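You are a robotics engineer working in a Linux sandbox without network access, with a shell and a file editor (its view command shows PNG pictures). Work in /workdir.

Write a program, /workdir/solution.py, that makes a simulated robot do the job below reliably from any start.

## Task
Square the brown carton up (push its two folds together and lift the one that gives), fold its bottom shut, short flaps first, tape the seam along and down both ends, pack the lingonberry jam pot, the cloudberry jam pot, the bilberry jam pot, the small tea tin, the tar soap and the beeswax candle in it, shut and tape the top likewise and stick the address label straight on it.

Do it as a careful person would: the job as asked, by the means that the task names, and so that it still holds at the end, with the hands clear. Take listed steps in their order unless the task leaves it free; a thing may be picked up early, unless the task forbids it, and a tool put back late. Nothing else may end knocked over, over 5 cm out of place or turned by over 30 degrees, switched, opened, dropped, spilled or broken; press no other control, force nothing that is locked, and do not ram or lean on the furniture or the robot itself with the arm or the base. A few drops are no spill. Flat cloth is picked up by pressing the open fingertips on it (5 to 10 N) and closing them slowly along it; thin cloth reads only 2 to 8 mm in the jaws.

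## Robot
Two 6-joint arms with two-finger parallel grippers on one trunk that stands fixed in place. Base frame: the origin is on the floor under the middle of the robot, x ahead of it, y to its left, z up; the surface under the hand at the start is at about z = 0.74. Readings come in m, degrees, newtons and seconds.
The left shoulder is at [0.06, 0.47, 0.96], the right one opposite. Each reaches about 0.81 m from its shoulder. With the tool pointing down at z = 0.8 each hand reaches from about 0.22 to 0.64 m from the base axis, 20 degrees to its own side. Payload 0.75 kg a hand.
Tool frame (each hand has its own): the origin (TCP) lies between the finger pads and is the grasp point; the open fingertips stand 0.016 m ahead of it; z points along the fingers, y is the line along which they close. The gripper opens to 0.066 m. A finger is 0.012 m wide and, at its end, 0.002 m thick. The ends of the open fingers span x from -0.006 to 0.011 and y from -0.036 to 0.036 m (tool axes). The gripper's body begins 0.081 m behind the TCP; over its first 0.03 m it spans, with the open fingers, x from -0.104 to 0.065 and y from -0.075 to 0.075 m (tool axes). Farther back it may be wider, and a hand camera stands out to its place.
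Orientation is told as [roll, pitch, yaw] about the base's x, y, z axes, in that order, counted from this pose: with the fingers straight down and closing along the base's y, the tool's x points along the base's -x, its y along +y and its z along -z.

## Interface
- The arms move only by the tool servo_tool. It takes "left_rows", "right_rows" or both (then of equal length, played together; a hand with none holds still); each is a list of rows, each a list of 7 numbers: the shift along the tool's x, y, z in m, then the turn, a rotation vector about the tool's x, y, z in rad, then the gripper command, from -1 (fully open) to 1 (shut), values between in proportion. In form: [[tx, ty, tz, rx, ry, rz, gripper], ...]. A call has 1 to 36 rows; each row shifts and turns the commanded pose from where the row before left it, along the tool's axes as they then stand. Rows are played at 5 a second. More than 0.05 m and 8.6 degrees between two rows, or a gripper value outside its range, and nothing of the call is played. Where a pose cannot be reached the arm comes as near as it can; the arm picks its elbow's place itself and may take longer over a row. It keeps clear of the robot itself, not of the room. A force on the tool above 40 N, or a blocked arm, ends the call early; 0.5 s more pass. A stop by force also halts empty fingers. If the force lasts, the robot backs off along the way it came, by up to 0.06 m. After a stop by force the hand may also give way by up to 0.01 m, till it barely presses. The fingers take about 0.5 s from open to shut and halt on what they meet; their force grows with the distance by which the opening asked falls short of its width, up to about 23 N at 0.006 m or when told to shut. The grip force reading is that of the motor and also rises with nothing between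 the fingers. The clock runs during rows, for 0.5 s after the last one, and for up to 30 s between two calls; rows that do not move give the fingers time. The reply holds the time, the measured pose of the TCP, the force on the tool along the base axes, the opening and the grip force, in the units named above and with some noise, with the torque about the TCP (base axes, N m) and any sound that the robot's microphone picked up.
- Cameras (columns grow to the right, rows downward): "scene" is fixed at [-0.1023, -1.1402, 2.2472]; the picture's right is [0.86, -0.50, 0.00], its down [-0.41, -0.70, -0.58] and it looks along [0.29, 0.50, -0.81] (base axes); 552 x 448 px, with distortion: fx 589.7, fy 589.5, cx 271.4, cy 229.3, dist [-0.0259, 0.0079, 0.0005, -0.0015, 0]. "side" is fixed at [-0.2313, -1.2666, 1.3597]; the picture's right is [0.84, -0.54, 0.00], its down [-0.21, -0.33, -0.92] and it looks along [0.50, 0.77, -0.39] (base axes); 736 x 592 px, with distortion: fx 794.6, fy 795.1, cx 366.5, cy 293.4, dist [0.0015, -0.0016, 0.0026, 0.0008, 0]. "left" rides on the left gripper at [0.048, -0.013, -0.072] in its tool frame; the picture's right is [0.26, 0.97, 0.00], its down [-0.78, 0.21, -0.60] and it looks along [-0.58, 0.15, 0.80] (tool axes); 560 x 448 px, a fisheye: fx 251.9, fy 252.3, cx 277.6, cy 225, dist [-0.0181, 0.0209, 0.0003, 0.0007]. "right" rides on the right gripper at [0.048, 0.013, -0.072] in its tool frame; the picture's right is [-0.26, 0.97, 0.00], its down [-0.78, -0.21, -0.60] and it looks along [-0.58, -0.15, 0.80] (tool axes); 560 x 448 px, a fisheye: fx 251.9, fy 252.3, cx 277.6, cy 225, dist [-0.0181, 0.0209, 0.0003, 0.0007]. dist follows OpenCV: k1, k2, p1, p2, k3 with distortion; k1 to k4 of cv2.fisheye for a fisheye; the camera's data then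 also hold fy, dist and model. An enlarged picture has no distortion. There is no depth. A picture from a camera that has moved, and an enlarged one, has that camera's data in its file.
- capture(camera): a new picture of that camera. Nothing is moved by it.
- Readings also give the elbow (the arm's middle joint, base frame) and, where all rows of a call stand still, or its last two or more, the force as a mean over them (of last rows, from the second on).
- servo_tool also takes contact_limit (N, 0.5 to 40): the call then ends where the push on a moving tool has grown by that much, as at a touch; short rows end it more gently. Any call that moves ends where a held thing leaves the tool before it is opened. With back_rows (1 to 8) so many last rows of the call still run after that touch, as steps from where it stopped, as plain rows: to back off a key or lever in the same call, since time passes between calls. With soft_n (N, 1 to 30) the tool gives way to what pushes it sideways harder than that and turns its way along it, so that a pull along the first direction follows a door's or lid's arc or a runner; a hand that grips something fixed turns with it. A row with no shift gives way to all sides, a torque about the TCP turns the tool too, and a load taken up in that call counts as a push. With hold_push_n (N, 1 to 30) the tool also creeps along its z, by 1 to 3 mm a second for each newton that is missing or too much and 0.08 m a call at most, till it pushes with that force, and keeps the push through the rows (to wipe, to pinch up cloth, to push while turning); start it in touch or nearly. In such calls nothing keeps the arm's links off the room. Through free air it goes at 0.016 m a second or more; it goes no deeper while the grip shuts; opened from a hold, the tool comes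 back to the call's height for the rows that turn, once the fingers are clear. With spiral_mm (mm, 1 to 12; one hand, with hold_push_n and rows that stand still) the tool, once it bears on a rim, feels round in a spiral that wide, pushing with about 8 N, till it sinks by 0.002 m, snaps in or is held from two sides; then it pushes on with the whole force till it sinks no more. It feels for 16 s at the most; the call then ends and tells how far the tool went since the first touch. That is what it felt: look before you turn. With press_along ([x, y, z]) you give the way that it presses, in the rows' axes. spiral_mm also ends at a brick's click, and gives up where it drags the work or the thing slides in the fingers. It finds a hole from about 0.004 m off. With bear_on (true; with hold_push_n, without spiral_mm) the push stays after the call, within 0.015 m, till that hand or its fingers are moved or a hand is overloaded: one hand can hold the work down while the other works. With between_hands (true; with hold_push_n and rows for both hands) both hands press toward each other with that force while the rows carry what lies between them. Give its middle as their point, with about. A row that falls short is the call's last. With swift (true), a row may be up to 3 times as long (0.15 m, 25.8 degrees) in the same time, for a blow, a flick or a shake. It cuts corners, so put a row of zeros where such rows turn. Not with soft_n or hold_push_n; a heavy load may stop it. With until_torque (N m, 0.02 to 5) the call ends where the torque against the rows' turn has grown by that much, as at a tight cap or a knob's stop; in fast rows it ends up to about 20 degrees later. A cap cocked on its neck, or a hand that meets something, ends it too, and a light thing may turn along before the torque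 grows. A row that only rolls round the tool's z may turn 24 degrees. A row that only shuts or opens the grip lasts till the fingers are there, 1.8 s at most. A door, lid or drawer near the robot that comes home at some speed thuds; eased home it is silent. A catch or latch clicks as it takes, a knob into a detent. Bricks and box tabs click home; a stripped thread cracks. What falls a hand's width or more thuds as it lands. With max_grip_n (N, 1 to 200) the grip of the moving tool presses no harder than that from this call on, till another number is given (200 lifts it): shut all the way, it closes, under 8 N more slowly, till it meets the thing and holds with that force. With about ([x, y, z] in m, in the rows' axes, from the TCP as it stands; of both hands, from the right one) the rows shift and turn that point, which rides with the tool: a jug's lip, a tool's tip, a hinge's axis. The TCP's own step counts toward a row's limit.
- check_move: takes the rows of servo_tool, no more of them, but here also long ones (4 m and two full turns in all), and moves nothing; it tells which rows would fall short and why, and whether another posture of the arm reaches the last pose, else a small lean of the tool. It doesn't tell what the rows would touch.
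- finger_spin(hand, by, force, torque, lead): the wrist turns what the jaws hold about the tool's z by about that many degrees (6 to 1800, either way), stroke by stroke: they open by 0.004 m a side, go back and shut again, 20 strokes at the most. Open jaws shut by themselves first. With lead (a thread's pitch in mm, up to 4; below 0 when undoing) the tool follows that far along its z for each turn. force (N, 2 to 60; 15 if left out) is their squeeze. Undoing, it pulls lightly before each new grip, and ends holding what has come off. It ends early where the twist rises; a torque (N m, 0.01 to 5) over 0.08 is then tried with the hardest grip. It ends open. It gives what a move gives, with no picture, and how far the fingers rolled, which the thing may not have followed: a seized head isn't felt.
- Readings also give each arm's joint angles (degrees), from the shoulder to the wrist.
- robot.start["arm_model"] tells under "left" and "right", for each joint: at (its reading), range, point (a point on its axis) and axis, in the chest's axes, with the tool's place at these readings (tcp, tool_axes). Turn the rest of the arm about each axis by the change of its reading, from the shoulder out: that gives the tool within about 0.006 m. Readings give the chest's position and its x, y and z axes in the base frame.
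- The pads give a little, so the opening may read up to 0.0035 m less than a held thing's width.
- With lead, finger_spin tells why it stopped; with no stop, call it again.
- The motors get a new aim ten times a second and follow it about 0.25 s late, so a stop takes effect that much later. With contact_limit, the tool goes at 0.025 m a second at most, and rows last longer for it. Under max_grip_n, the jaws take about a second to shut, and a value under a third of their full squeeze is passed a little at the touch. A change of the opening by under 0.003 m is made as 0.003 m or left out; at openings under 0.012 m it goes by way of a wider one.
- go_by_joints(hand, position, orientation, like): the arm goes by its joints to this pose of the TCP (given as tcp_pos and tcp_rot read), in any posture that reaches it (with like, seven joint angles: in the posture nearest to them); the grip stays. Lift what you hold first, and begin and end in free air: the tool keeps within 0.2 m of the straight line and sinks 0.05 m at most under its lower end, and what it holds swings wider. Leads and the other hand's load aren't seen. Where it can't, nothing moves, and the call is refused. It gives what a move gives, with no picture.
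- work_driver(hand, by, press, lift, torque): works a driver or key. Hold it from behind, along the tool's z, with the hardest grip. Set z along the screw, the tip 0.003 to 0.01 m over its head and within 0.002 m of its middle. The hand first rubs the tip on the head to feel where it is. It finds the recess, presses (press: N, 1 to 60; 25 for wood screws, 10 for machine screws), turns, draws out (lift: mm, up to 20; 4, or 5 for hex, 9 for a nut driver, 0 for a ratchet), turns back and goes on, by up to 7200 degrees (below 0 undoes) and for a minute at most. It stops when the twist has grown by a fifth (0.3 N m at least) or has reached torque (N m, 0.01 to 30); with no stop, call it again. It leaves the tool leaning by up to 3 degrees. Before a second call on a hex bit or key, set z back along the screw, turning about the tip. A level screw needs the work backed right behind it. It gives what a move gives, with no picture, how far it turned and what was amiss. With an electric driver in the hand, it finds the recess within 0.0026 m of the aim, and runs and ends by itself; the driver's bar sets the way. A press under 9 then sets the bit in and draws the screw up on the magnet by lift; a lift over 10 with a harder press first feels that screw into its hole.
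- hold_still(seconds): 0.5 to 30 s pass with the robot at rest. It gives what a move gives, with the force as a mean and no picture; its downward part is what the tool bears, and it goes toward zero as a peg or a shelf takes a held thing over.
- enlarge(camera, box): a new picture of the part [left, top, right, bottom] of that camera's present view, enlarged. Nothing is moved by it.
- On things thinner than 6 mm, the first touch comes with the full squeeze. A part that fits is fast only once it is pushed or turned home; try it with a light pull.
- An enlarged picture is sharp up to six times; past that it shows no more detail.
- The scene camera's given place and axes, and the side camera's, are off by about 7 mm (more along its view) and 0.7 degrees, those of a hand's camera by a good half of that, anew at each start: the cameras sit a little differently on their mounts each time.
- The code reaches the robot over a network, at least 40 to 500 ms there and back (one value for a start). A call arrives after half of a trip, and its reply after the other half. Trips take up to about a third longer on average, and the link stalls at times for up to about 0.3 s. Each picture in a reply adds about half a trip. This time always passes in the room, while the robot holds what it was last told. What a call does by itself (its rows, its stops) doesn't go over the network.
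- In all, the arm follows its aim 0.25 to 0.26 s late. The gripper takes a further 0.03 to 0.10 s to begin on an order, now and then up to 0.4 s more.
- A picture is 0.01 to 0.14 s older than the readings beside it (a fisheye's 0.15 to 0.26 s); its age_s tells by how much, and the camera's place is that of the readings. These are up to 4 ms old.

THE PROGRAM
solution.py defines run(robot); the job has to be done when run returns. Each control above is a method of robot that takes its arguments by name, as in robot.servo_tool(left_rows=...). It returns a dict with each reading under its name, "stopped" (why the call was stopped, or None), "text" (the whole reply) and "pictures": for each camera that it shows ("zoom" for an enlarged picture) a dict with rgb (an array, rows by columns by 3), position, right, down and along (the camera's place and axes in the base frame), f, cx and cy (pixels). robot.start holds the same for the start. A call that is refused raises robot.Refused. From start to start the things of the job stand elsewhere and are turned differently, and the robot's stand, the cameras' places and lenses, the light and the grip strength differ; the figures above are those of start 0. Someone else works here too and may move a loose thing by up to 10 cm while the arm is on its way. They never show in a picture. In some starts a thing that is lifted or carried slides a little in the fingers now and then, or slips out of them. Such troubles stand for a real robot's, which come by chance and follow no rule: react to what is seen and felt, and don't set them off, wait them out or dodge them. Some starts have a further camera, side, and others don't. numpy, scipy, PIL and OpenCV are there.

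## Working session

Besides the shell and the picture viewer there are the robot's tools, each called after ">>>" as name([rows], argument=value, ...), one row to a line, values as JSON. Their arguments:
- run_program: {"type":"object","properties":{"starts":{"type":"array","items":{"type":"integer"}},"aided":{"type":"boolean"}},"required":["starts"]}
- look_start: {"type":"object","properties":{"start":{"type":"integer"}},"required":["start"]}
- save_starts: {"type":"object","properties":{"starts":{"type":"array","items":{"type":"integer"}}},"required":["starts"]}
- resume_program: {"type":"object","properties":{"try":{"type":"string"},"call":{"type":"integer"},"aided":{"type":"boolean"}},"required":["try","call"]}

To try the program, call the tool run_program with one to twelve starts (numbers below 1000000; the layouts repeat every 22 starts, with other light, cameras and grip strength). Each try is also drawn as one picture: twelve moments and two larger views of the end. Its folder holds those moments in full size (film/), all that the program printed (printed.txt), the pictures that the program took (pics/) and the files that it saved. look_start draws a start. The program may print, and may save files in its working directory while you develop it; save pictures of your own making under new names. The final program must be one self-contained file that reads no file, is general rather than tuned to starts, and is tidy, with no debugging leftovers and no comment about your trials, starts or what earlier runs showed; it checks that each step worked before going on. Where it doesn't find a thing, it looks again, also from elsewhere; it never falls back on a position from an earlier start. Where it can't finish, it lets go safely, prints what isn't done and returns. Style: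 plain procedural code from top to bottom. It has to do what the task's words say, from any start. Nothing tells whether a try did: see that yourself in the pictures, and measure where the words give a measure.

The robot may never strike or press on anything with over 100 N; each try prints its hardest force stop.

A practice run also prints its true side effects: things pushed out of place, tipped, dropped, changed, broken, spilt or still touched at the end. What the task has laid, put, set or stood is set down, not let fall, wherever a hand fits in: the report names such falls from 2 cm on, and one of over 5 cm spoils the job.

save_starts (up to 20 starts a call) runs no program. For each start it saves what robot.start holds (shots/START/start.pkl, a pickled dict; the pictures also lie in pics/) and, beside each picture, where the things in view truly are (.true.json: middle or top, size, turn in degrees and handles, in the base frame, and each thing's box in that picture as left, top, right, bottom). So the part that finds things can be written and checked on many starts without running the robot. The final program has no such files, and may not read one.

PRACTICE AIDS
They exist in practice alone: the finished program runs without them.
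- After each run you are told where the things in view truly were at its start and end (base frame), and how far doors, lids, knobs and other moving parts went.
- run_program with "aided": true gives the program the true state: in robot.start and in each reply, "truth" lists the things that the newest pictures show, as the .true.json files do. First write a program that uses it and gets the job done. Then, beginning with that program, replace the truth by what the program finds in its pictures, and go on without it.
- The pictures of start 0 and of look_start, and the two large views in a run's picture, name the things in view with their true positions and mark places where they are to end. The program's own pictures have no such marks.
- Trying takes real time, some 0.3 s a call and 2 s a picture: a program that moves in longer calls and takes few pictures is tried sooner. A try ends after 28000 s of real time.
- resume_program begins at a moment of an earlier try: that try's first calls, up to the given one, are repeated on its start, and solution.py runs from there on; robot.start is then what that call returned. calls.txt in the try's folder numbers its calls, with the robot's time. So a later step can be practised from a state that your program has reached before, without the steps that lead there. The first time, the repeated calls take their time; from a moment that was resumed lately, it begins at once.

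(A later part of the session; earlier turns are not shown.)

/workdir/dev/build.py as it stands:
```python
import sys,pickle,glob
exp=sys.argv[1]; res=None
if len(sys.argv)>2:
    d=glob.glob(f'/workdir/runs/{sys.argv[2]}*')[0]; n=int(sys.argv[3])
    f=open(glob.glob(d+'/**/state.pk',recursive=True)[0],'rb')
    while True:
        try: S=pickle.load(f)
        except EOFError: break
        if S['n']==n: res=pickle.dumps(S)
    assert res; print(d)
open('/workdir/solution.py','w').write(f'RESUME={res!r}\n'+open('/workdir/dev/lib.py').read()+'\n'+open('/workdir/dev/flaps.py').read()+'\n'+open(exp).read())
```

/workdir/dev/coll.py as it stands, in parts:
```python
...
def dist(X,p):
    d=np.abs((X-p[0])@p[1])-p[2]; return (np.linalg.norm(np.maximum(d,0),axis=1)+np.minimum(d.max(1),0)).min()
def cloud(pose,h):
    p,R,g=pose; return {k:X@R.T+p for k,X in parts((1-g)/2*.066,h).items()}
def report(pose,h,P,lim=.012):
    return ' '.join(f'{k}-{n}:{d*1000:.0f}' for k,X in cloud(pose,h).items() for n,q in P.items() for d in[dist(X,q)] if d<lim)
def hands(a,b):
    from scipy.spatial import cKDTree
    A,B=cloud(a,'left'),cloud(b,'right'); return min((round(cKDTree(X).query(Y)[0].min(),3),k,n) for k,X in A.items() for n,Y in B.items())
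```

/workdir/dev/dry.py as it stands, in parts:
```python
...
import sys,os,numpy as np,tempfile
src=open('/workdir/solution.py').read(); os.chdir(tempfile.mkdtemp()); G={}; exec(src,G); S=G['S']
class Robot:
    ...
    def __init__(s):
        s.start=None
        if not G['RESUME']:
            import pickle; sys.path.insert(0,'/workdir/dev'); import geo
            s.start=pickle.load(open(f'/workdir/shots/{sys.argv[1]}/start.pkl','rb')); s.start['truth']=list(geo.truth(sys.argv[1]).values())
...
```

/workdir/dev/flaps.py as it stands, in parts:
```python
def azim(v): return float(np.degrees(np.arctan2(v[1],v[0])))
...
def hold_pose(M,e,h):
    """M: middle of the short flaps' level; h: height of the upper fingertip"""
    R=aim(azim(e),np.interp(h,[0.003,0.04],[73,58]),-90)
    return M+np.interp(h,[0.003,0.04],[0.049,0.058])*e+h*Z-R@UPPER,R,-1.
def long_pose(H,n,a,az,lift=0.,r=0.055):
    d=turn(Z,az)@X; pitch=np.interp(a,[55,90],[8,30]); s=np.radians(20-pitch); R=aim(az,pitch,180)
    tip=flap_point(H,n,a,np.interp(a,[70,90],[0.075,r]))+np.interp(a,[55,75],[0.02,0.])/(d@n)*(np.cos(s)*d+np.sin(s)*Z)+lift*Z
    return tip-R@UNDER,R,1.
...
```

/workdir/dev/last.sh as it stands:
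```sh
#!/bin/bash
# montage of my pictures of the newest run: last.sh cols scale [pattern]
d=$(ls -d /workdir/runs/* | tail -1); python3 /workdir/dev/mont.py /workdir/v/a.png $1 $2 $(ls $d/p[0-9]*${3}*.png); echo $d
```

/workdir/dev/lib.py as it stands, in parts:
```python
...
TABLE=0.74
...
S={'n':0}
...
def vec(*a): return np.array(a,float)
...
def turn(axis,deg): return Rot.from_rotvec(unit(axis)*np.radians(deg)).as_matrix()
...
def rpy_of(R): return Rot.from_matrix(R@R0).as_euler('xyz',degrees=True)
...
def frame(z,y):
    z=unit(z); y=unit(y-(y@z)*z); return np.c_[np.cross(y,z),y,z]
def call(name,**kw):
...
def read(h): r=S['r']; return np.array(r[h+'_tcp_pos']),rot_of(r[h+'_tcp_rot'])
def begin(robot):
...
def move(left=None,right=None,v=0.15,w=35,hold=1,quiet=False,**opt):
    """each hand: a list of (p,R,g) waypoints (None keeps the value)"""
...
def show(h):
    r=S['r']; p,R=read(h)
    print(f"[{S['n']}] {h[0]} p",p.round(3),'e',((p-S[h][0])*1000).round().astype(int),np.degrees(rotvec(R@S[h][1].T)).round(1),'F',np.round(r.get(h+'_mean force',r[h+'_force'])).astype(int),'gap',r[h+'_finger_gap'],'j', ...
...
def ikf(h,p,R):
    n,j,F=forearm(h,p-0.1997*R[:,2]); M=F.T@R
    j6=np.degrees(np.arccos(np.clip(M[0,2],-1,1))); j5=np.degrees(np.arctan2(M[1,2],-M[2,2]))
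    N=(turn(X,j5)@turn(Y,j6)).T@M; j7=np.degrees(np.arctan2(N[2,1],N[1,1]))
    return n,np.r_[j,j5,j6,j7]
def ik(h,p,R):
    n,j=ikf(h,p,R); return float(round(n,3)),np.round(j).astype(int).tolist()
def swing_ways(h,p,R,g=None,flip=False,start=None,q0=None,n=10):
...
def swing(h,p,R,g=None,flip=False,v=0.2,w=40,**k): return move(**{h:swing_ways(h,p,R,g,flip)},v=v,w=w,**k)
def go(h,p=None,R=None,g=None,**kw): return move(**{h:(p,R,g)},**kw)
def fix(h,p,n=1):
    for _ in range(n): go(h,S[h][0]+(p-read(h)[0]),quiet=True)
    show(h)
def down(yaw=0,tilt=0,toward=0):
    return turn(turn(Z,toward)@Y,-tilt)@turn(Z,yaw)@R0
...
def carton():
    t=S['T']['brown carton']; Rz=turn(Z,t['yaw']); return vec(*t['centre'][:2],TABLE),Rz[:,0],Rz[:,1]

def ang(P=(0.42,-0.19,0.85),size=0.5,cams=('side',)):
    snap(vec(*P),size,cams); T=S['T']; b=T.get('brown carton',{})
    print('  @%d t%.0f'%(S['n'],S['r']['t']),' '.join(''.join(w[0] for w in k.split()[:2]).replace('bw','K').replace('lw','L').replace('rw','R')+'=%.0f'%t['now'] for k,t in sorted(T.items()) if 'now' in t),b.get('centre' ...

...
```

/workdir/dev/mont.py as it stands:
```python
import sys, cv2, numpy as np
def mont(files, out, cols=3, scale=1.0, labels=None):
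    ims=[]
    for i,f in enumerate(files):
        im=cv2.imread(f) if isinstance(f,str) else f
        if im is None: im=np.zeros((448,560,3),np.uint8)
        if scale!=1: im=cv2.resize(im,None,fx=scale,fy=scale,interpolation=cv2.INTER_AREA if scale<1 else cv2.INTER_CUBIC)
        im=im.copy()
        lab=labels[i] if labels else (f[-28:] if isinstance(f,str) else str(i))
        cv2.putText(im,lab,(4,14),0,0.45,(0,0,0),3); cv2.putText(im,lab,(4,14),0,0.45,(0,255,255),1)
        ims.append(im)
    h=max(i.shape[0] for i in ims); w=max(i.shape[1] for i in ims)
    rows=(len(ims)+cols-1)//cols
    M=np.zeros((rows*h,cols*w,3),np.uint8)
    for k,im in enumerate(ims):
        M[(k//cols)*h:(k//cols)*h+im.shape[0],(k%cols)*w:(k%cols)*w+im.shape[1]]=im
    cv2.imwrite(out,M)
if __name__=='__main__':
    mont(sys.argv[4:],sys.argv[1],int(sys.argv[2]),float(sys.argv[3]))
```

```bash
cd /workdir && cat >> dev/flaps.py <<'EOF'
def boxpose():
    T=S['T']; t=T['brown carton']; e=turn(Z,t['yaw'])@X; e=e*np.sign(e[0]); f=np.cross(Z,e)
    c=(vec(*t['centre'])+vec(*T['back wall']['centre']))/2 if 'back wall' in T else vec(*t['centre'])+0.0765*f
    return vec(c[0],c[1],TABLE),e,f
EOF
cat > dev/e.py <<'EOF'
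def run(robot):
    begin(robot)
    c,e,f=boxpose(); P=c+0.17*Z; M=c+0.168*Z; print(c,e)
    Hl=c+0.0765*f+0.172*Z
    def hold(hs,**k): move(right=[hold_pose(M-0.022*f,e,h) for h in hs],**k)
    def left(ws,**k): move(left=[long_pose(Hl-0.05*e,-f,a,azim(-f)+15,l) for a,l in ws],**k)
    p,R,g=long_pose(Hl-0.05*e,-f,0,azim(-f)+15,0.03)
    go('left',g=1.)
    swing('left',p+0.04*f,R)
    hold([0.08,0.06]); ang(P,0.35)
    hold([0.04,0.03,0.02],v=0.04); ang(P,0.35)
    hold([0.01,0.003,-0.004],v=0.04); ang(P,0.35,cams=('side','scene'))
    left([(0,0.015)]); ang(P,0.35)
    left([(a,-0.007) for a in (0,10,20,30)],v=0.03); ang(P,0.35,cams=('side','scene'))
    left([(a,-0.007) for a in (35,40)],v=0.03); ang(P,0.35)
    go('right',S['right'][0]+0.04*Z-0.008*f,v=0.05); ang(P,0.35)
    go('right',S['right'][0]+0.08*Z,v=0.1)
    left([(a,-0.007) for a in (50,60)],v=0.03); ang(P,0.35,cams=('side','scene'))
    left([(a,-0.007) for a in (70,80,90)],v=0.03); ang(P,0.35,cams=('side','scene'))
EOF
python3 dev/build.py dev/e.py 037 115 && V=1 python3 dev/dry.py | cut -c1-150 | grep -v @
```

```text
/workdir/runs/037_start11
[ 0.3625 -0.154   0.74  ] [ 0.91354546 -0.40673664  0.        ]
[116] l p [0.445 0.06  0.823] e [0 0 0] [-0. -0.  0.] F [1 0 0] gap 0.0657 j [  34   42   86   62   46 -105]
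[117] l p [ 0.363 -0.032  1.027] e [0 0 0] [0. 0. 0.] F [1 0 0] gap 0.0657 j [ 43  27  91 100  57  61]
[118] r p [ 0.371 -0.184  0.963] e [0 0 0] [ 0. -0.  0.] F [ 1  2 -6] gap 0.0654 j [ 57  11 101 145 -67   5]
[120] r p [ 0.366 -0.182  0.928] e [0 0 0] [ 0.  0. -0.] F [ 1  2 -6] gap 0.0654 j [ 54  13 102 153 -62   0]
[122] r p [ 0.363 -0.18   0.909] e [0 0 0] [-0. -0. -0.] F [ 1  2 -6] gap 0.0654 j [ 51  15 102 161 -60  -5]
[125] l p [ 0.347 -0.069  1.012] e [0 0 0] [-0.  0.  0.] F [1 0 0] gap 0.0657 j [ 47  31  88 103  53  59]
[127] l p [ 0.332 -0.102  0.981] e [0 0 0] [-0.  0.  0.] F [1 0 0] gap 0.0657 j [ 51  37  84 107  50  56]
[130] l p [ 0.328 -0.112  0.974] e [0 0 0] [-0. -0.  0.] F [1 0 0] gap 0.0657 j [ 52  38  83 108  49  55]
[132] r p [ 0.359 -0.188  0.949] e [0 0 0] [-0. -0. -0.] F [ 1  2 -6] gap 0.0654 j [ 51  10 100 162 -66  -8]
[134] r p [ 0.359 -0.188  1.029] e [0 0 0] [-0. -0. -0.] F [ 1  2 -6] gap 0.0654 j [ 51   7  89 163 -80 -12]
[135] l p [ 0.322 -0.123  0.953] e [0 0 0] [-0.  0.  0.] F [1 0 0] gap 0.0657 j [ 54  40  81 106  46  56]
[138] l p [ 0.327 -0.102  0.918] e [0 0 0] [-0. -0. -0.] F [1 0 0] gap 0.0657 j [54 38 80 76 39 82]
dry ok 140
```

```bash
cd /workdir && sed -i "s/go('left',g=1.)/go('left',S['left'][0]+0.18*Z,None,1.)/" dev/e.py && python3 dev/build.py dev/e.py 037 115 && python3 dev/dry.py
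```

```text
/workdir/runs/037_start11
[ 0.3625 -0.154   0.74  ] [ 0.91354546 -0.40673664  0.        ]
dry ok 127
```

>>> resume_program(try="037_start11", call=115, aided=true)

```text
start 11: the program ran to its end; ended at 214 s after 25 calls; force stops 1, the hardest at 51 N; side effects: none; picture: runs/038_start11/film.png
truly, at the start (base frame, m): brown carton middle [0.463, -0.125, 0.742], turned -96.0 degrees; lingonberry jam pot middle [0.582, 0.04, 0.771], turned -177.0 degrees; brown carton inside top [0.422, -0.121, 0.818], turned -96.0 degrees; cloudberry jam pot middle [0.36, 0.078, 0.771], turned 178.0 degrees; bilberry jam pot middle [0.352, 0.171, 0.771], turned 70.0 degrees; small tea tin middle [0.45, 0.185, 0.774], turned -1.0 degrees; tar soap middle [0.494, 0.282, 0.753], turned -86.0 degrees; beeswax candle middle [0.452, 0.042, 0.769], turned -46.0 degrees; address label middle [0.625, 0.159, 0.815], turned -93.0 degrees; brown carton left bottom flap middle [0.384, -0.087, 0.748], turned to 0.0 degrees (shut 90.0, open 0.0); brown carton front bottom flap middle [0.378, -0.117, 0.742], turned to 0.0 degrees (shut 90.0, open 0.0); brown carton left wall middle [0.466, -0.095, 0.748], turned to 2.0 degrees (shut 90.0, open 0.0); brown carton back bottom flap middle [0.363, -0.266, 0.751], turned to 0.0 degrees (shut 90.0, open 0.0); brown carton right bottom flap middle [0.364, -0.296, 0.744], turned to -0.0 degrees (shut 90.0, open 0.0); brown carton back wall middle [0.449, -0.274, 0.751], turned to 178.0 degrees (shut 90.0, open 0.0); brown carton right wall middle [0.446, -0.304, 0.744], turned to 2.0 degrees (shut 90.0, open 0.0)
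truly, at the end (base frame, m): brown carton middle [0.322, -0.265, 0.863], turned -19.0 degrees; lingonberry jam pot middle [0.592, 0.039, 0.771], turned 179.0 degrees; brown carton inside top [0.347, -0.192, 0.906], turned -19.0 degrees; cloudberry jam pot middle [0.418, 0.371, 0.771], turned 176.0 degrees; bilberry jam pot middle [0.352, 0.171, 0.771], turned 70.0 degrees; small tea tin middle [0.45, 0.185, 0.774], turned -1.0 degrees; tar soap middle [0.494, 0.282, 0.753], turned -86.0 degrees; beeswax candle middle [0.331, 0.297, 0.769], turned -47.0 degrees; address label middle [0.625, 0.159, 0.815], turned -93.0 degrees; brown carton back bottom flap middle [0.377, -0.122, 0.95], turned to 1.0 degrees (shut 90.0, open 0.0); brown carton left bottom flap middle [0.277, -0.17, 0.93], turned to 53.9 degrees (shut 90.0, open 0.0); brown carton right bottom flap middle [0.419, -0.216, 0.925], turned to 62.8 degrees (shut 90.0, open 0.0); brown carton front bottom flap middle [0.322, -0.266, 0.95], turned to -1.4 degrees (shut 90.0, open 0.0); brown carton back wall middle [0.377, -0.121, 0.864], turned to 92.3 degrees (shut 90.0, open 0.0); brown carton left wall middle [0.248, -0.159, 0.864], turned to 87.7 degrees (shut 90.0, open 0.0); brown carton right wall middle [0.451, -0.228, 0.864], turned to 87.7 degrees (shut 90.0, open 0.0)
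truly, parts that move: brown carton left bottom flap turns from 90 (shut) to 0 (open) degrees: 0 at the start, 0 to 104.7 on the way, 53.9 at the end; brown carton front bottom flap turns from 90 (shut) to 0 (open) degrees: 0 at the start, -2.2 to 1.1 on the way, -1.4 at the end; brown carton left wall turns from 90 (shut) to 0 (open) degrees: 2 at the start, 2 to 89 on the way, 87.7 at the end; brown carton back bottom flap turns from 90 (shut) to 0 (open) degrees: 0 at the start, 0 to 14.1 on the way, 1 at the end; brown carton right bottom flap turns from 90 (shut) to 0 (open) degrees: -0 at the start, -0 to 122.2 on the way, 62.8 at the end; brown carton back wall turns from 90 (shut) to 0 (open) degrees: 178 at the start, 89.4 to 178 on the way, 92.3 at the end; brown carton right wall turns from 90 (shut) to 0 (open) degrees: 2 at the start, 2 to 90.6 on the way, 87.7 at the end; brown carton back top flap turns from 90 (shut) to 0 (open) degrees: 0.8 at the start, -0.5 to 5 on the way, 1 at the end
[ 0.3625 -0.154   0.74  ] [ 0.91354546 -0.40673664  0.        ]
[116] l p [0.445 0.059 0.975] e [  0  -1 -28] [1.4 1.9 0.2] F [ 0  0 -6] gap 0.0 j [ 34  29  76  46  61 -79]
[117] l p [ 0.366 -0.035  1.022] e [ 3 -3 -6] [ 0.6 -0.2 -0. ] F [ 2 -1  2] gap 0.0 j [43 28 90 99 57 61]
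[118] r p [ 0.371 -0.186  0.958] e [ 0 -2 -5] [-0.5  0.4 -0.2] F [ 0 -1  2] gap 0.0654 j [ 57  11 101 145 -67   5]
  @119 t196 bb=0 K=91 fb=-2 lb=54 L=89 rb=63 R=89 [0.33, -0.224, 0.864] -24.0 90
[120] r p [ 0.366 -0.186  0.926] e [ 0 -4 -2] [-0.9 -0.  -0.4] F [-5 -7  2] gap 0.0654 j [ 54  13 103 153 -63   1]
  @121 t198 bb=0 K=92 fb=-2 lb=61 L=88 rb=68 R=88 [0.321, -0.218, 0.864] -22.0 90
[122] r p [ 0.366 -0.184  0.91 ] e [ 4 -3  1] [-0.3 -0.3 -0.3] F [ 1 -1  9] gap 0.0648 j [ 51  14 102 161 -60  -6]
  @124 t200 bb=0 K=92 fb=-2 ft=-0 lb=67 rb=97 R=88 [0.321, -0.216, 0.864] -22.0 90
[125] l p [ 0.348 -0.068  1.006] e [ 1  0 -6] [0.8 0.8 0.2] F [-7 10  4] gap 0.0 j [ 47  32  88 102  53  60]
  @126 t201 bb=4 K=92 fb=-2 ft=-0 lb=67 rb=97 R=88 [0.321, -0.216, 0.864] -22.0 90
[127] l p [ 0.337 -0.104  1.004] e [ 5 -2 23] [-2.2  1.2  0.6] F [-8 16 17] gap 0.0 j [ 51  36  83 108  51  58]
  @129 t204 bb=13 K=93 fb=-1 lb=67 L=87 rb=97 R=87 [0.314, -0.24, 0.861] -22.0 89
[130] l p [ 0.338 -0.11   1.004] e [10  2 30] [-2.6  1.4  0.9] F [-11  24  22] gap 0.0 j [ 51  37  82 109  50  58]
  @131 t206 bb=13 K=93 fb=-1 lb=68 L=87 rb=97 R=87 [0.316, -0.244, 0.86] -21.0 89
[132] r p [ 0.357 -0.191  0.934] e [ -2  -3 -15] [-1.6  1.3 -0.1] F [ 1  2 -5] gap 0.0654 j [ 51  12 101 162 -66  -8]
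  @133 t208 bb=13 K=93 fb=-1 lb=68 L=87 rb=97 R=87 [0.315, -0.247, 0.86] -21.0 89
[134] r p [ 0.358 -0.19   1.013] e [ -1  -2 -16] [-1.6  1.3 -0.3] F [ 1  1 -5] gap 0.0654 j [ 51   8  91 163 -80 -12]
[135] l p [ 0.338 -0.123  1.003] e [16  0 50] [-5.   1.4  1.9] F [-9 19 27] gap 0.0 j [ 53  38  79 108  47  59]
  @137 t212 bb=14 K=93 fb=-1 lb=68 L=87 rb=97 R=87 [0.319, -0.256, 0.86] -20.0 89
  !! ['stopped in row 10 (left hand): the force on the tool passed its limit at 51 N (the readings are from after the stop); the commanded pose is now the measured one']
[138] l p [ 0.341 -0.12   1.007] e [0 0 0] [0. 0. 0.] F [ 2 -4  3] gap 0.0 j [53 35 76 86 40 80]
  @140 t214 bb=1 K=92 fb=-1 lb=54 L=88 rb=63 R=88 [0.322, -0.265, 0.863] -19.0 90
```

```bash
cd /workdir && dev/last.sh 3 0.8 "12[1-9]" 2>&1 | tail -1; ls runs/038_start11/*.png; python3 dev/mont.py v/a.png 2 1.0 runs/038_start11/p123_side.png runs/038_start11/p124_scene.png runs/038_start11/p128_side.png runs/038_start11/p129_scene.png
```

```text
/workdir/runs/038_start11
runs/038_start11/film.png
runs/038_start11/p119_side.png
runs/038_start11/p121_side.png
runs/038_start11/p123_side.png
runs/038_start11/p124_scene.png
runs/038_start11/p126_side.png
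runs/038_start11/p128_side.png
runs/038_start11/p129_scene.png
runs/038_start11/p131_side.png
runs/038_start11/p133_side.png
runs/038_start11/p136_side.png
runs/038_start11/p137_scene.png
runs/038_start11/p139_side.png
runs/038_start11/p140_scene.png
```

View /workdir/v/a.png

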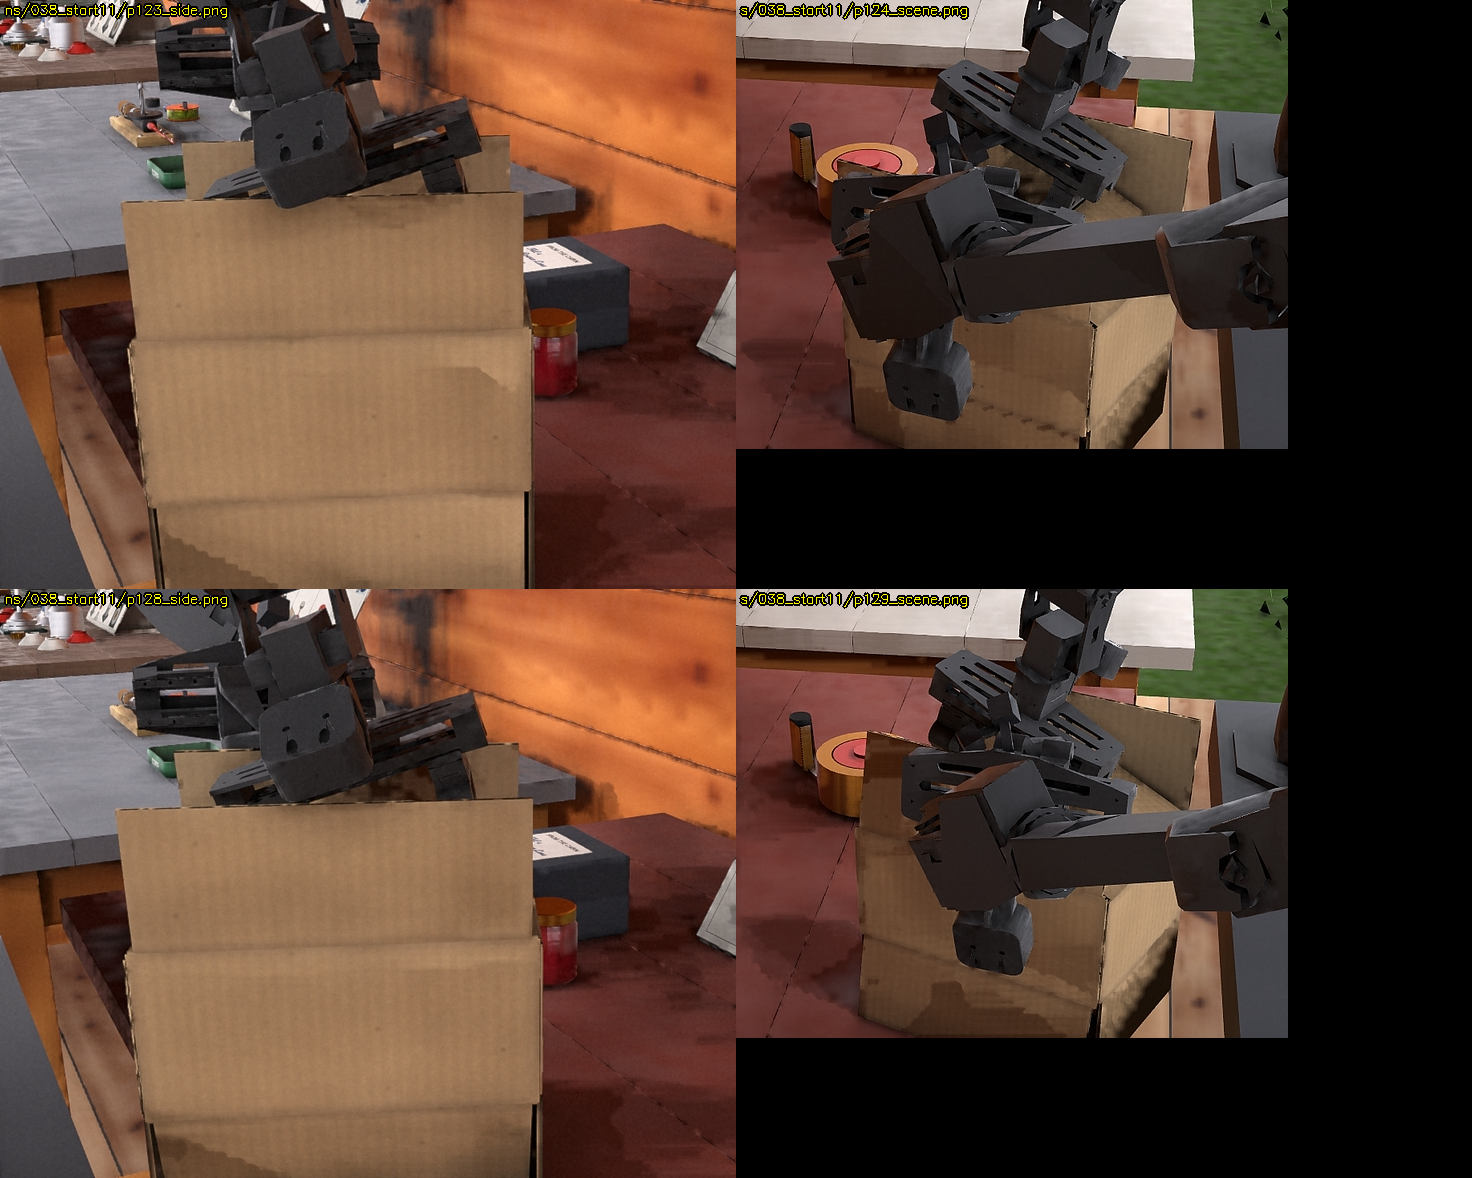

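```bash
cd /workdir
cat > dev/flaps.py <<'EOF'
def azim(v): return float(np.degrees(np.arctan2(v[1],v[0])))
def aim(az,pitch,roll):
    """roll 0: fisheye down, +90: fisheye to the right of the pointing direction, 180: fisheye up"""
    return down(az,90-pitch,az)@turn(Z,-roll)
def flap_point(H,n,a,r):
    t=np.radians(a); return H+r*(np.cos(t)*Z+np.sin(t)*n)+0.002*np.sin(t)*(np.sin(t)*Z-np.cos(t)*n)
LOWER=vec(0.002,0.036,0.016); UPPER=vec(0.002,-0.035,0.016); UNDER=vec(-0.004,0,0.016)
def edge_pose(H,n,a,lift=0.,over=0.022,yaw=0,side=1,pitch=None,lean=0):
    """the outer face of the lower finger lies on the flap's free edge"""
    pitch=np.interp(a,[50,70,90],[12,26,38]) if pitch is None else pitch
    s=np.radians(21-pitch); d=turn(Z,yaw)@n; R=turn(n,lean)@aim(azim(d),pitch,90*side)
    tip=flap_point(H,n,a,0.075)+over*(np.cos(s)*d+np.sin(s)*Z)+lift*Z
    return tip-R@(LOWER*vec(1,side,1)),R,-1.
def far_pose(H,n,a,lift=0.):
    pitch=np.interp(a,[60,105],[36,64]); s=np.radians(13); R=aim(azim(-n),pitch,90)
    tip=flap_point(H,n,a,np.interp(a,[25,55],[0.075,0.058]))-np.interp(a,[15,50],[0.018,0.])*(np.cos(s)*n+np.sin(s)*Z)+lift*Z
    return tip-R@LOWER,R,-1.
def hold_pose(H,n,a,lift=0.):
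    """H,n: far flap; the upper fingertip is on it"""
    R=turn(-n,13)@aim(azim(-n),np.interp(a-lift*1000,[35,60,90],[44,50,62]),90)
    return flap_point(H,n,a,0.058)+lift*Z-R@UPPER,R,-1.
def jump(h,p,R,flip=False):
    q=ikf(h,p,R)[1]
    if flip: q[3:]=q[3]-180*np.sign(q[3]),-q[4],q[5]-180*np.sign(q[5])
    like=np.insert(q*(vec(-1,1,1,-1,1,-1) if h=='left' else 1),2,0)
    S[h][:2]=p,R
    r=call('go_by_joints',hand=h,position=[float(x) for x in p],orientation=[float(x) for x in rpy_of(R)],like=[float(x) for x in like]); show(h)
def boxpose():
    T=S['T']; t=T['brown carton']; e=turn(Z,t['yaw'])@X; e=e*np.sign(e[0]); f=np.cross(Z,e)
    c=(vec(*t['centre'])+vec(*T['back wall']['centre']))/2 if 'back wall' in T else vec(*t['centre'])+0.0765*f
    return vec(c[0],c[1],TABLE),e,f
EOF
cat > dev/t3.py <<'EOF'
RESUME=None
exec(open('/workdir/dev/lib.py').read()); exec(open('/workdir/dev/flaps.py').read())
import sys; sys.path.insert(0,'/workdir/dev'); import coll
c=vec(0.39,-0.13,TABLE); e=turn(Z,-15)@X; f=np.cross(Z,e); zt=TABLE+0.172
Hn,Hf=c-0.107*e+0.168*Z,c+0.107*e+0.168*Z; Hl,Hr=c+0.0765*f+0.172*Z,c-0.0765*f+0.172*Z
print('far')
for a in (0,30,60,90,105):
    w=far_pose(Hf+0.01*f,-e,a); print(a,ik('right',*w[:2]),coll.report(w,'right',coll.box(c,e,zt,dict(far=a))))
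print('near')
for a in (0,30,50,60,70):
    w=edge_pose(Hn+0.01*f,e,a,lean=np.interp(a,[30,70],[0,13])); print(a,ik('right',*w[:2]),coll.report(w,'right',coll.box(c,e,zt,dict(near=a,far=55))))
print('hold')
for a,l in ((55,0.02),(55,0),(70,0),(80,0),(90,0),(95,0)):
    w=hold_pose(Hf+0.008*f,-e,a,l); an=min(b for b in range(50,130) if min(coll.dist(X,coll.box(c,e,zt,{'near':b})['near']) for X in coll.cloud(w,'right').values())>0)
    print(a,l,an,ik('right',*w[:2]),coll.report(w,'right',coll.box(c,e,zt,dict(near=an,far=a))),coll.cloud(w,'right')['tip'][:,2].min()-TABLE-.168)
print('left long')
for side in (1,-1):
  for a in (0,30,40,50):
    v=edge_pose(Hl+0.04*e,-f,a,yaw=10,side=side); B=coll.box(c,e,zt,dict(far=95,near=100,left=a)); print(a,ik('left',*v[:2]),coll.report(v,'left',B),'|',coll.report(w,'right',B),coll.hands(v,w))
for a in (0,50,70,90):
    v=edge_pose(Hl-0.04*e,-f,90,yaw=10); w=edge_pose(Hr+0.05*e,f,a,yaw=-10);B=coll.box(c,e,zt,dict(far=95,near=95,left=90,right=a)); print(a,ik('left',*v[:2]),ik('right',*w[:2]),coll.report(v,'left',B),'|',coll.report(w,'right',B),coll.hands(v,w))
EOF
python3 dev/t3.py
```

```text
far
0 (0.503, [50, 25, 79, -56, 61, -3]) tip-far:3 finger-far:0
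30 (0.483, [54, 22, 85, -58, 63, 3]) tip-far:-1 finger-far:3
60 (0.467, [57, 23, 90, -60, 63, 10]) tip-far:-1 finger-far:1
90 (0.487, [52, 25, 84, -37, 61, -7]) tip-far:0 finger-far:9
105 (0.5, [48, 28, 80, -26, 62, -17]) tip-far:-0
near
0 (0.443, [83, 22, 97, -76, 91, 31]) tip-near:7 finger-near:-0
30 (0.437, [78, 23, 99, -78, 86, 31]) tip-near:7 finger-near:-0
50 (0.424, [75, 23, 102, -81, 82, 41]) tip-near:7 finger-near:-1
60 (0.419, [73, 21, 104, -77, 75, 42]) tip-near:7 finger-near:-1
70 (0.411, [70, 18, 106, -74, 67, 43]) tip-near:8 finger-near:-2 cube-right:8
hold
55 0.02 77 (0.43, [59, 18, 101, -57, 51, 23]) finger-near:0 0.003495622207664667
55 0 88 (0.428, [58, 18, 101, -51, 48, 19]) tip-far:-2 finger-near:0 finger-far:0 cube-right:10 -0.01230857060134935
70 0 96 (0.427, [57, 18, 102, -44, 46, 14]) tip-far:-2 finger-near:1 finger-far:6 cube-right:8 -0.020409638729332963
80 0 101 (0.428, [55, 18, 101, -39, 44, 9]) tip-far:-1 finger-near:1 finger-far:9 cube-right:7 -0.025998379615946837
90 0 104 (0.429, [54, 18, 101, -32, 43, 3]) tip-near:11 tip-far:-2 finger-near:0 finger-far:11 cube-right:5 dummy-left:12 -0.03182787795636563
95 0 108 (0.428, [54, 19, 101, -33, 43, 3]) tip-far:-2 finger-near:1 finger-far:12 cube-right:5 dummy-left:6 -0.03689810328271756
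left long
0 (0.551, [-41, 43, 60, -85, 52, 8]) tip-left:5 finger-left:-1 | tip-far:-2 finger-near:-2 finger-far:12 cube-right:5 dummy-left:6 (np.float64(0.022), 'cube', 'dummy')
30 (0.566, [-45, 48, 53, -83, 49, 4]) tip-left:5 finger-left:-0 | tip-far:-2 finger-near:-2 finger-far:12 rail-left:7 cube-right:5 body-left:12 (np.float64(0.001), 'cube', 'dummy')
40 (0.57, [-46, 50, 51, -83, 48, 3]) tip-left:6 finger-left:-0 | tip-far:-2 finger-near:-2 finger-far:12 finger-left:6 rail-left:-2 cube-right:5 (np.float64(0.001), 'cube', 'dummy')
50 (0.573, [-46, 52, 49, -83, 48, 3]) tip-left:6 finger-left:-1 | tip-far:-2 finger-near:-2 finger-far:12 finger-left:-1 rail-left:-2 cube-right:5 (np.float64(0.0), 'tip', 'finger')
0 (0.548, [-41, 42, 62, -85, 52, -172]) tip-left:5 finger-left:-1 | tip-far:-2 finger-near:-2 finger-far:12 cube-right:5 dummy-left:6 (np.float64(0.029), 'rail', 'dummy')
30 (0.563, [-45, 47, 54, -84, 49, -175]) tip-left:5 finger-left:-1 | tip-far:-2 finger-near:-2 finger-far:12 rail-left:7 cube-right:5 body-left:12 (np.float64(0.002), 'tip', 'finger')
40 (0.567, [-46, 49, 52, -84, 48, -176]) tip-left:6 finger-left:-1 | tip-far:-2 finger-near:-2 finger-far:12 finger-left:6 rail-left:-2 cube-right:5 (np.float64(0.001), 'dummy', 'dummy')
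50 (0.57, [-47, 51, 51, -84, 47, -176]) tip-left:6 finger-left:-1 | tip-far:-2 finger-near:-2 finger-far:12 finger-left:-1 rail-left:-2 cube-right:5 (np.float64(0.0), 'tip', 'finger')
0 (0.564, [-57, 47, 54, -45, 44, -28]) (0.314, [18, 0, 129, 110, 50, 138]) tip-near:3 tip-left:7 tip-right:11 finger-near:7 finger-left:-1 | tip-right:5 finger-right:-1 (np.float64(0.057), 'rail', 'tip')
50 (0.564, [-57, 47, 54, -45, 44, -28]) (0.339, [26, 9, 123, 120, 45, 131]) tip-near:3 tip-left:7 finger-near:7 finger-left:-1 | tip-right:6 finger-right:-1 (np.float64(0.028), 'rail', 'finger')
70 (0.564, [-57, 47, 54, -45, 44, -28]) (0.372, [30, 11, 115, 100, 31, 152]) tip-near:3 tip-left:7 finger-near:7 finger-left:-1 finger-right:11 | tip-right:6 finger-right:-0 (np.float64(0.01), 'rail', 'rail')
90 (0.564, [-57, 47, 54, -45, 44, -28]) (0.401, [33, 15, 108, 71, 26, -180]) tip-near:3 tip-left:7 tip-right:-2 finger-near:7 finger-left:-1 finger-right:-2 | tip-far:2 tip-left:-2 tip-right:7 finger-far:6 finger-left:-2 finger-right:-1 (np.float64(0.0), 'finger', 'dummy')
```

```bash
cd /workdir && cat >> dev/flaps.py <<'EOF'
def long_pose(H,n,a,lift=0.,yaw=0,over=None):
    d=turn(Z,yaw)@n; pitch=np.interp(a,[55,90],[10,26]); s=np.radians(20-pitch); R=aim(azim(d),pitch,180)
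    over=np.interp(a,[40,60],[0.015,0.02]) if over is None else over
    tip=flap_point(H,n,a,0.075)+over/(d@n)*(np.cos(s)*d+np.sin(s)*Z)+lift*Z
    return tip-R@UNDER,R,1.
def both_pose(M,f,h,yaw=0,over=0.035):
    """left finger laid over both long flaps; M on the seam"""
    d=turn(Z,yaw)@-f; R=aim(azim(d),np.interp(h,[0,0.04],[25,21]),180); return M+over*d/(d@-f)+h*Z-R@UNDER,R,1.
EOF
python3 - <<'EOF'
s=open('/workdir/dev/t3.py').read()
s=s[:s.index("print('left long')")]+'''
w=hold_pose(Hf+0.008*f,-e,92)
for a in (0,30,40,50):
    v=long_pose(Hl+0.07*e,-f,a,yaw=12); B=coll.box(c,e,zt,dict(far=92,near=100,left=a)); print(a,ik('left',*v[:2]),coll.report(v,'left',B),'|',coll.report(w,'right',B),coll.hands(v,w))
for a in (70,90):
    v=long_pose(Hl+0.07*e,-f,a,yaw=12); B=coll.box(c,e,zt,dict(far=92,near=100,left=a)); print(a,ik('left',*v[:2]),coll.report(v,'left',B))
for a in (0,50,70,90):
    w=long_pose(Hr+0.03*e,f,a,yaw=0);B=coll.box(c,e,zt,dict(far=90,near=90,left=48,right=a)); print(a,ik('right',*w[:2]),coll.report(w,'right',B))
for h in (0.05,0.02,0.002):
    v=both_pose(c+0.172*Z-0.05*e,f,h,12); a=np.degrees(np.arccos(h/0.075)); print(h,ik('left',*v[:2]),coll.report(v,'left',coll.box(c,e,zt,dict(far=95,near=95,left=a,right=a))))
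'''
open('/workdir/dev/t3.py','w').write(s)
EOF
python3 dev/t3.py | tail -13
```

```text
0 (0.556, [-39, 48, 58, -90, 53, -77]) tip-left:1 finger-left:0 | tip-far:-2 finger-near:-2 finger-far:11 cube-right:5 dummy-left:10 (np.float64(0.025), 'rail', 'dummy')
30 (0.571, [-43, 53, 50, -88, 49, -81]) tip-left:1 finger-left:0 | tip-far:-2 finger-near:-2 finger-far:11 rail-left:7 cube-right:5 (np.float64(0.002), 'rail', 'dummy')
40 (0.575, [-43, 55, 48, -88, 49, -81]) tip-left:1 finger-left:0 | tip-far:-2 finger-near:-2 finger-far:11 finger-left:6 rail-left:-2 cube-right:5 (np.float64(0.002), 'rail', 'dummy')
50 (0.58, [-44, 58, 45, -88, 48, -82]) tip-left:3 finger-left:0 | tip-far:-2 finger-near:-2 finger-far:11 finger-left:-2 rail-left:-2 cube-right:5 (np.float64(0.003), 'rail', 'dummy')
70 (0.593, [-46, 63, 35, -74, 47, -96]) tip-left:6 finger-left:0
90 (0.605, [-48, 72, 16, -54, 52, -116]) tip-far:3 tip-left:6 finger-far:5 finger-left:1 rail-left:7 rail-leftW:9
0 (0.305, [13, 6, 131, 105, 64, 42]) tip-right:1 finger-right:0
50 (0.331, [22, 15, 125, 114, 59, 37]) tip-right:4 finger-right:1
70 (0.346, [25, 17, 122, 110, 51, 41]) tip-left:8 tip-right:7 finger-right:1
90 (0.358, [28, 18, 119, 102, 43, 49]) tip-far:2 tip-right:7 finger-far:4 finger-right:1 rail-near:11 rail-far:11 rail-right:7 rail-rightW:10
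0.05 (0.52, [-56, 39, 73, -85, 35, -81]) tip-right:-0 finger-left:1 finger-right:1
0.02 (0.519, [-56, 41, 73, -85, 34, -79]) tip-right:3 finger-left:1 finger-right:1
0.002 (0.52, [-56, 43, 73, -84, 33, -80]) tip-near:9 tip-right:-1 finger-near:10 finger-left:2 finger-right:0 rail-near:11 rail-left:6 rail-leftW:11
```

```bash
cd /workdir && cat > dev/e.py <<'EOF'
def run(robot):
    begin(robot)
    O,ex,ey=carton()
    K=O+0.155*Z+0.008*ex
    R=frame(ey,-Z)
    p=K-0.052*ey
    c=vec(0.39,-0.12,TABLE); e=turn(Z,-12)@X; f=np.cross(Z,e)
    Rd=turn(f,20)@frame(-Z,-f); q=c+0.077*f+0.175*Z
    Rd=frame(-Z,-f)
    p0=S['right'][0]
    w=[(p0+0.06*Z,)]+swing_ways('right',p-0.12*ey+0.07*Z,R,start=(p0+0.06*Z,S['right'][1]))+[(p-0.11*ey,R)]
    move(right=w,v=0.12,quiet=True); fix('right',p-0.11*ey)
    d=S['right'][0]-(p-0.11*ey)
    go('right',p+d,v=0.08,quiet=True)
    go('right',g=1.,hold=5,quiet=True)
    move(right=[(p+0.1*Z,),(q+0.04*Z,Rd)],v=0.08,w=25,quiet=True)
    go('right',q-0.004*Z,v=0.04,quiet=True)
    go('right',g=-0.2,hold=4,quiet=True); go('right',q+0.11*Z-0.03*e,turn(f,-25)@Rd); P=c+0.17*Z; ang(P)
    c,e,f=boxpose(); print(c,e)
    Hn=c-0.107*e+0.168*Z; Hf=c+0.107*e+0.168*Z
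    def far(ws,**k): move(right=[far_pose(Hf+0.008*f,-e,*w) for w in ws],**k)
    go('right',S['right'][0]+0.03*Z-0.04*f,g=-1.)
    swing('right',*far_pose(Hf+0.008*f,-e,0,0.06))
    far([(0,0.015)],quiet=True)
    far([(a,-0.007) for a in (0,10,20,30,40,50,60,70,80,90,100)],v=0.04); ang(P)
    far([(80,0),(60,0.005),(55,0.06)],v=0.06,quiet=True)
    w=lambda a,l:edge_pose(Hn+0.008*f,e,a,l,lean=np.interp(a,[30,70],[0,13]))
    move(right=[w(0,0.05),w(0,0.015)]); ang(P)
    move(right=[w(a,-0.007) for a in (0,10,20,30,40,50,60,70)],v=0.04); ang(P)
    def hold(ws,**k): move(right=[hold_pose(Hf+0.008*f,-e,*w) for w in ws],**k)
    hold([(55,0.02)],v=0.04); ang(P)
    hold([(55,0),(70,-0.003)],v=0.04); ang(P)
    hold([(80,-0.005),(90,-0.005)],v=0.04); ang(P,0.35,('side','scene'))
EOF
python3 dev/build.py dev/e.py 018 81 && python3 dev/dry.py
```

```text
/workdir/runs/018_start11
[ 0.443 -0.221  0.74 ] [ 0.06975647  0.99756405 -0.        ]
   BAD track right reach 0.417..0.471 min [  22   14   89   30   50 -191] max [  31   20  104   65   53 -160]
dry ABORT at 92
[]
[('run', 239), ('far', 235), ('move', 43), ('track', 164)]
```

```bash
cd /workdir && sed -i "s/^def boxpose():/def boxpose(*dry):\n    if dry and 'DRY' in globals(): return dry/" dev/flaps.py && sed -i "s/G={}; exec/G={'DRY':1}; exec/" dev/dry.py && sed -i 's/boxpose();/boxpose(c,e,f);/' dev/e.py && python3 dev/build.py dev/e.py 018 81 && python3 dev/dry.py
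```

```text
/workdir/runs/018_start11
[ 0.39 -0.12  0.74] [ 0.9781476  -0.20791169  0.        ]
dry ok 99
```

>>> resume_program(try="018_start11", call=81, aided=true)

```text
start 11: the program ran to its end; ended at 181 s after 26 calls; force stops 0; side effects: parcel right bottom is still touched; parcel front bottom is still touched; parcel left bottom is still touched; picture: runs/039_start11/film.png
truly, at the start (base frame, m): brown carton middle [0.463, -0.125, 0.742], turned -96.0 degrees; lingonberry jam pot middle [0.582, 0.04, 0.771], turned -177.0 degrees; brown carton inside top [0.422, -0.121, 0.818], turned -96.0 degrees; cloudberry jam pot middle [0.36, 0.078, 0.771], turned 178.0 degrees; bilberry jam pot middle [0.352, 0.171, 0.771], turned 70.0 degrees; small tea tin middle [0.45, 0.185, 0.774], turned -1.0 degrees; tar soap middle [0.494, 0.282, 0.753], turned -86.0 degrees; beeswax candle middle [0.452, 0.042, 0.769], turned -46.0 degrees; address label middle [0.625, 0.159, 0.815], turned -93.0 degrees; brown carton left bottom flap middle [0.384, -0.087, 0.748], turned to 0.0 degrees (shut 90.0, open 0.0); brown carton front bottom flap middle [0.378, -0.117, 0.742], turned to 0.0 degrees (shut 90.0, open 0.0); brown carton left wall middle [0.466, -0.095, 0.748], turned to 2.0 degrees (shut 90.0, open 0.0); brown carton back bottom flap middle [0.363, -0.266, 0.751], turned to 0.0 degrees (shut 90.0, open 0.0); brown carton right bottom flap middle [0.364, -0.296, 0.744], turned to -0.0 degrees (shut 90.0, open 0.0); brown carton back wall middle [0.449, -0.274, 0.751], turned to 178.0 degrees (shut 90.0, open 0.0); brown carton right wall middle [0.446, -0.304, 0.744], turned to 2.0 degrees (shut 90.0, open 0.0)
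truly, at the end (base frame, m): brown carton middle [0.362, -0.194, 0.864], turned -14.0 degrees; lingonberry jam pot middle [0.592, 0.039, 0.771], turned 179.0 degrees; brown carton inside top [0.38, -0.119, 0.906], turned -14.0 degrees; cloudberry jam pot middle [0.418, 0.371, 0.771], turned 176.0 degrees; bilberry jam pot middle [0.352, 0.171, 0.771], turned 70.0 degrees; small tea tin middle [0.45, 0.185, 0.774], turned -1.0 degrees; tar soap middle [0.494, 0.282, 0.753], turned -86.0 degrees; beeswax candle middle [0.331, 0.297, 0.769], turned -47.0 degrees; address label middle [0.625, 0.159, 0.815], turned -93.0 degrees; brown carton right bottom flap middle [0.448, -0.135, 0.907], turned to 91.3 degrees (shut 90.0, open 0.0); brown carton left bottom flap middle [0.314, -0.104, 0.902], turned to 100.1 degrees (shut 90.0, open 0.0); brown carton back bottom flap middle [0.401, -0.044, 0.95], turned to -1.4 degrees (shut 90.0, open 0.0); brown carton back wall middle [0.401, -0.045, 0.864], turned to 91.0 degrees (shut 90.0, open 0.0); brown carton front bottom flap middle [0.362, -0.195, 0.95], turned to -2.4 degrees (shut 90.0, open 0.0); brown carton right wall middle [0.485, -0.145, 0.864], turned to 89.0 degrees (shut 90.0, open 0.0); brown carton back top flap middle [0.401, -0.046, 0.778], turned to 0.9 degrees (shut 90.0, open 0.0)
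truly, parts that move: brown carton left bottom flap turns from 90 (shut) to 0 (open) degrees: 0 at the start, 0 to 100.1 on the way, 100.1 at the end; brown carton front bottom flap turns from 90 (shut) to 0 (open) degrees: 0 at the start, -2.4 to 1.2 on the way, -2.4 at the end; brown carton left wall turns from 90 (shut) to 0 (open) degrees: 2 at the start, 2 to 89.5 on the way, 89.5 at the end; brown carton back bottom flap turns from 90 (shut) to 0 (open) degrees: 0 at the start, -1.5 to 0.6 on the way, -1.4 at the end; brown carton right bottom flap turns from 90 (shut) to 0 (open) degrees: -0 at the start, -0 to 103.1 on the way, 91.3 at the end; brown carton back wall turns from 90 (shut) to 0 (open) degrees: 178 at the start, 89.5 to 178 on the way, 91 at the end; brown carton right wall turns from 90 (shut) to 0 (open) degrees: 2 at the start, 2 to 90.5 on the way, 89 at the end; brown carton right top flap turns from 90 (shut) to 0 (open) degrees: -0.1 at the start, -0.1 to -0.1 on the way, -0.1 at the end
[83] r p [ 0.281 -0.214  0.895] e [1 0 0] [-0.1 -1.   0.2] F [-1 -5  6] gap 0.066 j [ 85  31 136 -91  91  78]
[89] r p [ 0.376 -0.039  1.009] e [ -1   0 -16] [-1.4  0.4  0.3] F [ 5  9 -2] gap 0.0394 j [  63   32   57  -24   86 -106]
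  @90 t153 bb=0 bt=0 K=96 fb=1 lb=0 L=84 rb=-0 [0.357, -0.197, 0.864] -13.0 90
[ 0.381 -0.124  0.74 ] [ 0.97437006 -0.22495105  0.        ]
[91] r p [ 0.366 -0.076  1.043] e [ -1   2 -12] [-1.2  0.   0.2] F [ 6 15  4] gap 0.0654 j [  62   23   65  -24   86 -106]
[92] r p [ 0.509 -0.142  1.073] e [-4  2 -4] [-0.5  0.4  0.4] F [1 3 0] gap 0.0654 j [ 51  22  73 -52  67 -13]
[94] r p [ 0.452 -0.13   0.927] e [-2  1  3] [ 0.1 -0.7  0.6] F [-4 -5  4] gap 0.0651 j [ 51  26  84 -31  59 -13]
  @95 t165 bb=-2 bt=-0 K=92 fb=1 rb=103 rt=-0 R=88 [0.359, -0.2, 0.864] -16.0 90
[97] r p [ 0.29  -0.095  1.04 ] e [-2 -1  0] [ 0.1 -0.4 -0.3] F [-1  2  3] gap 0.0654 j [ 85  20  98 -76  91  29]
  @98 t171 bb=-2 bt=0 K=93 fb=1 lb=0 L=87 rb=53 [0.361, -0.199, 0.864] -16.0 90
[99] r p [ 0.368 -0.119  0.963] e [ 0  0 -2] [-1.2 -1.   0. ] F [3 9 0] gap 0.0651 j [ 71  19 108 -76  67  45]
  @100 t175 bb=-2 bt=2 K=90 fb=-1 lb=77 L=90 rb=53 [0.365, -0.195, 0.864] -15.0 90
[101] r p [ 0.405 -0.118  0.944] e [-3 -1 -6] [-1.3 -0.2  0.5] F [-3 -1  0] gap 0.0651 j [ 61  18 103 -58  51  23]
  @102 t178 bb=-2 bt=2 K=90 fb=-1 lb=84 rb=52 R=90 [0.377, -0.194, 0.864] -15.0 90
[103] r p [ 0.399 -0.119  0.921] e [ 1 -3  0] [-0.9 -0.9  0.1] F [2 0 1] gap 0.0651 j [ 58  17 103 -44  45  12]
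  @104 t179 bb=-2 bt=1 K=91 fb=-1 lb=95 rb=74 R=89 [0.366, -0.193, 0.864] -14.0 90
[105] r p [ 0.396 -0.119  0.909] e [ 2 -3  6] [-0.1 -1.2  0.1] F [-2 -3  6] gap 0.0651 j [ 55  17 103 -34  42   3]
  @107 t181 bb=-1 bt=1 K=91 fb=-2 lb=100 rb=91 R=89 [0.362, -0.194, 0.864] -14.0 90
```

```bash
cd /workdir && cp dev/e.py dev/e_hold.py
cat > dev/e.py <<'EOF'
def run(robot):
    begin(robot)
    c,e,f=boxpose(); P=c+0.17*Z; print(c,e)
    Hl=c+0.0765*f+0.172*Z; Hr=c-0.0765*f+0.172*Z
    def left(ws,**k): move(left=[long_pose(Hl+np.interp(a,[45,90],[0.075,0.03])*e,-f,a,l,yaw=np.interp(a,[45,90],[2,12])) for a,l in ws],**k)
    p,R,g=long_pose(Hl+0.075*e,-f,0,0.03,yaw=2)
    go('left',S['left'][0]+0.18*Z,None,1.,quiet=True)
    swing('left',p+0.04*f,R,quiet=True)
    left([(0,0.015)]); ang(P,0.35)
    left([(a,-0.007) for a in (0,10,20,30,35)],v=0.03); ang(P,0.35,cams=('side','scene'))
    go('right',S['right'][0]+0.04*Z-0.008*f,v=0.05); ang(P,0.35)
    go('right',S['right'][0]+0.08*Z-0.02*f,v=0.1,quiet=True)
    go('right',S['right'][0]+0.03*Z-0.12*f,None,1.,v=0.15,quiet=True)
    left([(a,-0.007) for a in (40,50,60)],v=0.03); ang(P,0.35)
    left([(a,-0.007) for a in (70,80,90)],v=0.03); ang(P,0.35,cams=('side','scene'))
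    left([(70,0),(50,0.01),(45,0.05)],v=0.08,quiet=True); go('left',S['left'][0]+0.08*f,quiet=True); ang(P,0.35)
    def right(ws,**k): move(right=[long_pose(Hr+0.03*e,f,a,l) for a,l in ws],**k)
    swing('right',*long_pose(Hr+0.03*e,f,0,0.06),quiet=True)
    right([(0,0.015)]); ang(P,0.35)
    right([(a,-0.007) for a in (0,10,20,30,40,50,60,70,80,90)],v=0.04); ang(P,0.35)
    right([(70,0),(50,0.01),(45,0.05)],v=0.08,quiet=True); go('right',S['right'][0]-0.1*f,quiet=True); ang(P,0.35)
    def both(hs,**k): move(left=[both_pose(c+0.172*Z-0.06*e,f,h,10) for h in hs],**k)
    both([0.1,0.07]); both([0.04,0.02,0.,-0.008],v=0.04); ang(P,0.35,cams=('side','scene'))
EOF
python3 dev/build.py dev/e.py 039 107 && python3 dev/dry.py
```

```text
/workdir/runs/039_start11
[ 0.3815 -0.1195  0.74  ] [ 0.97029573 -0.2419219   0.        ]
dry ok 125
```

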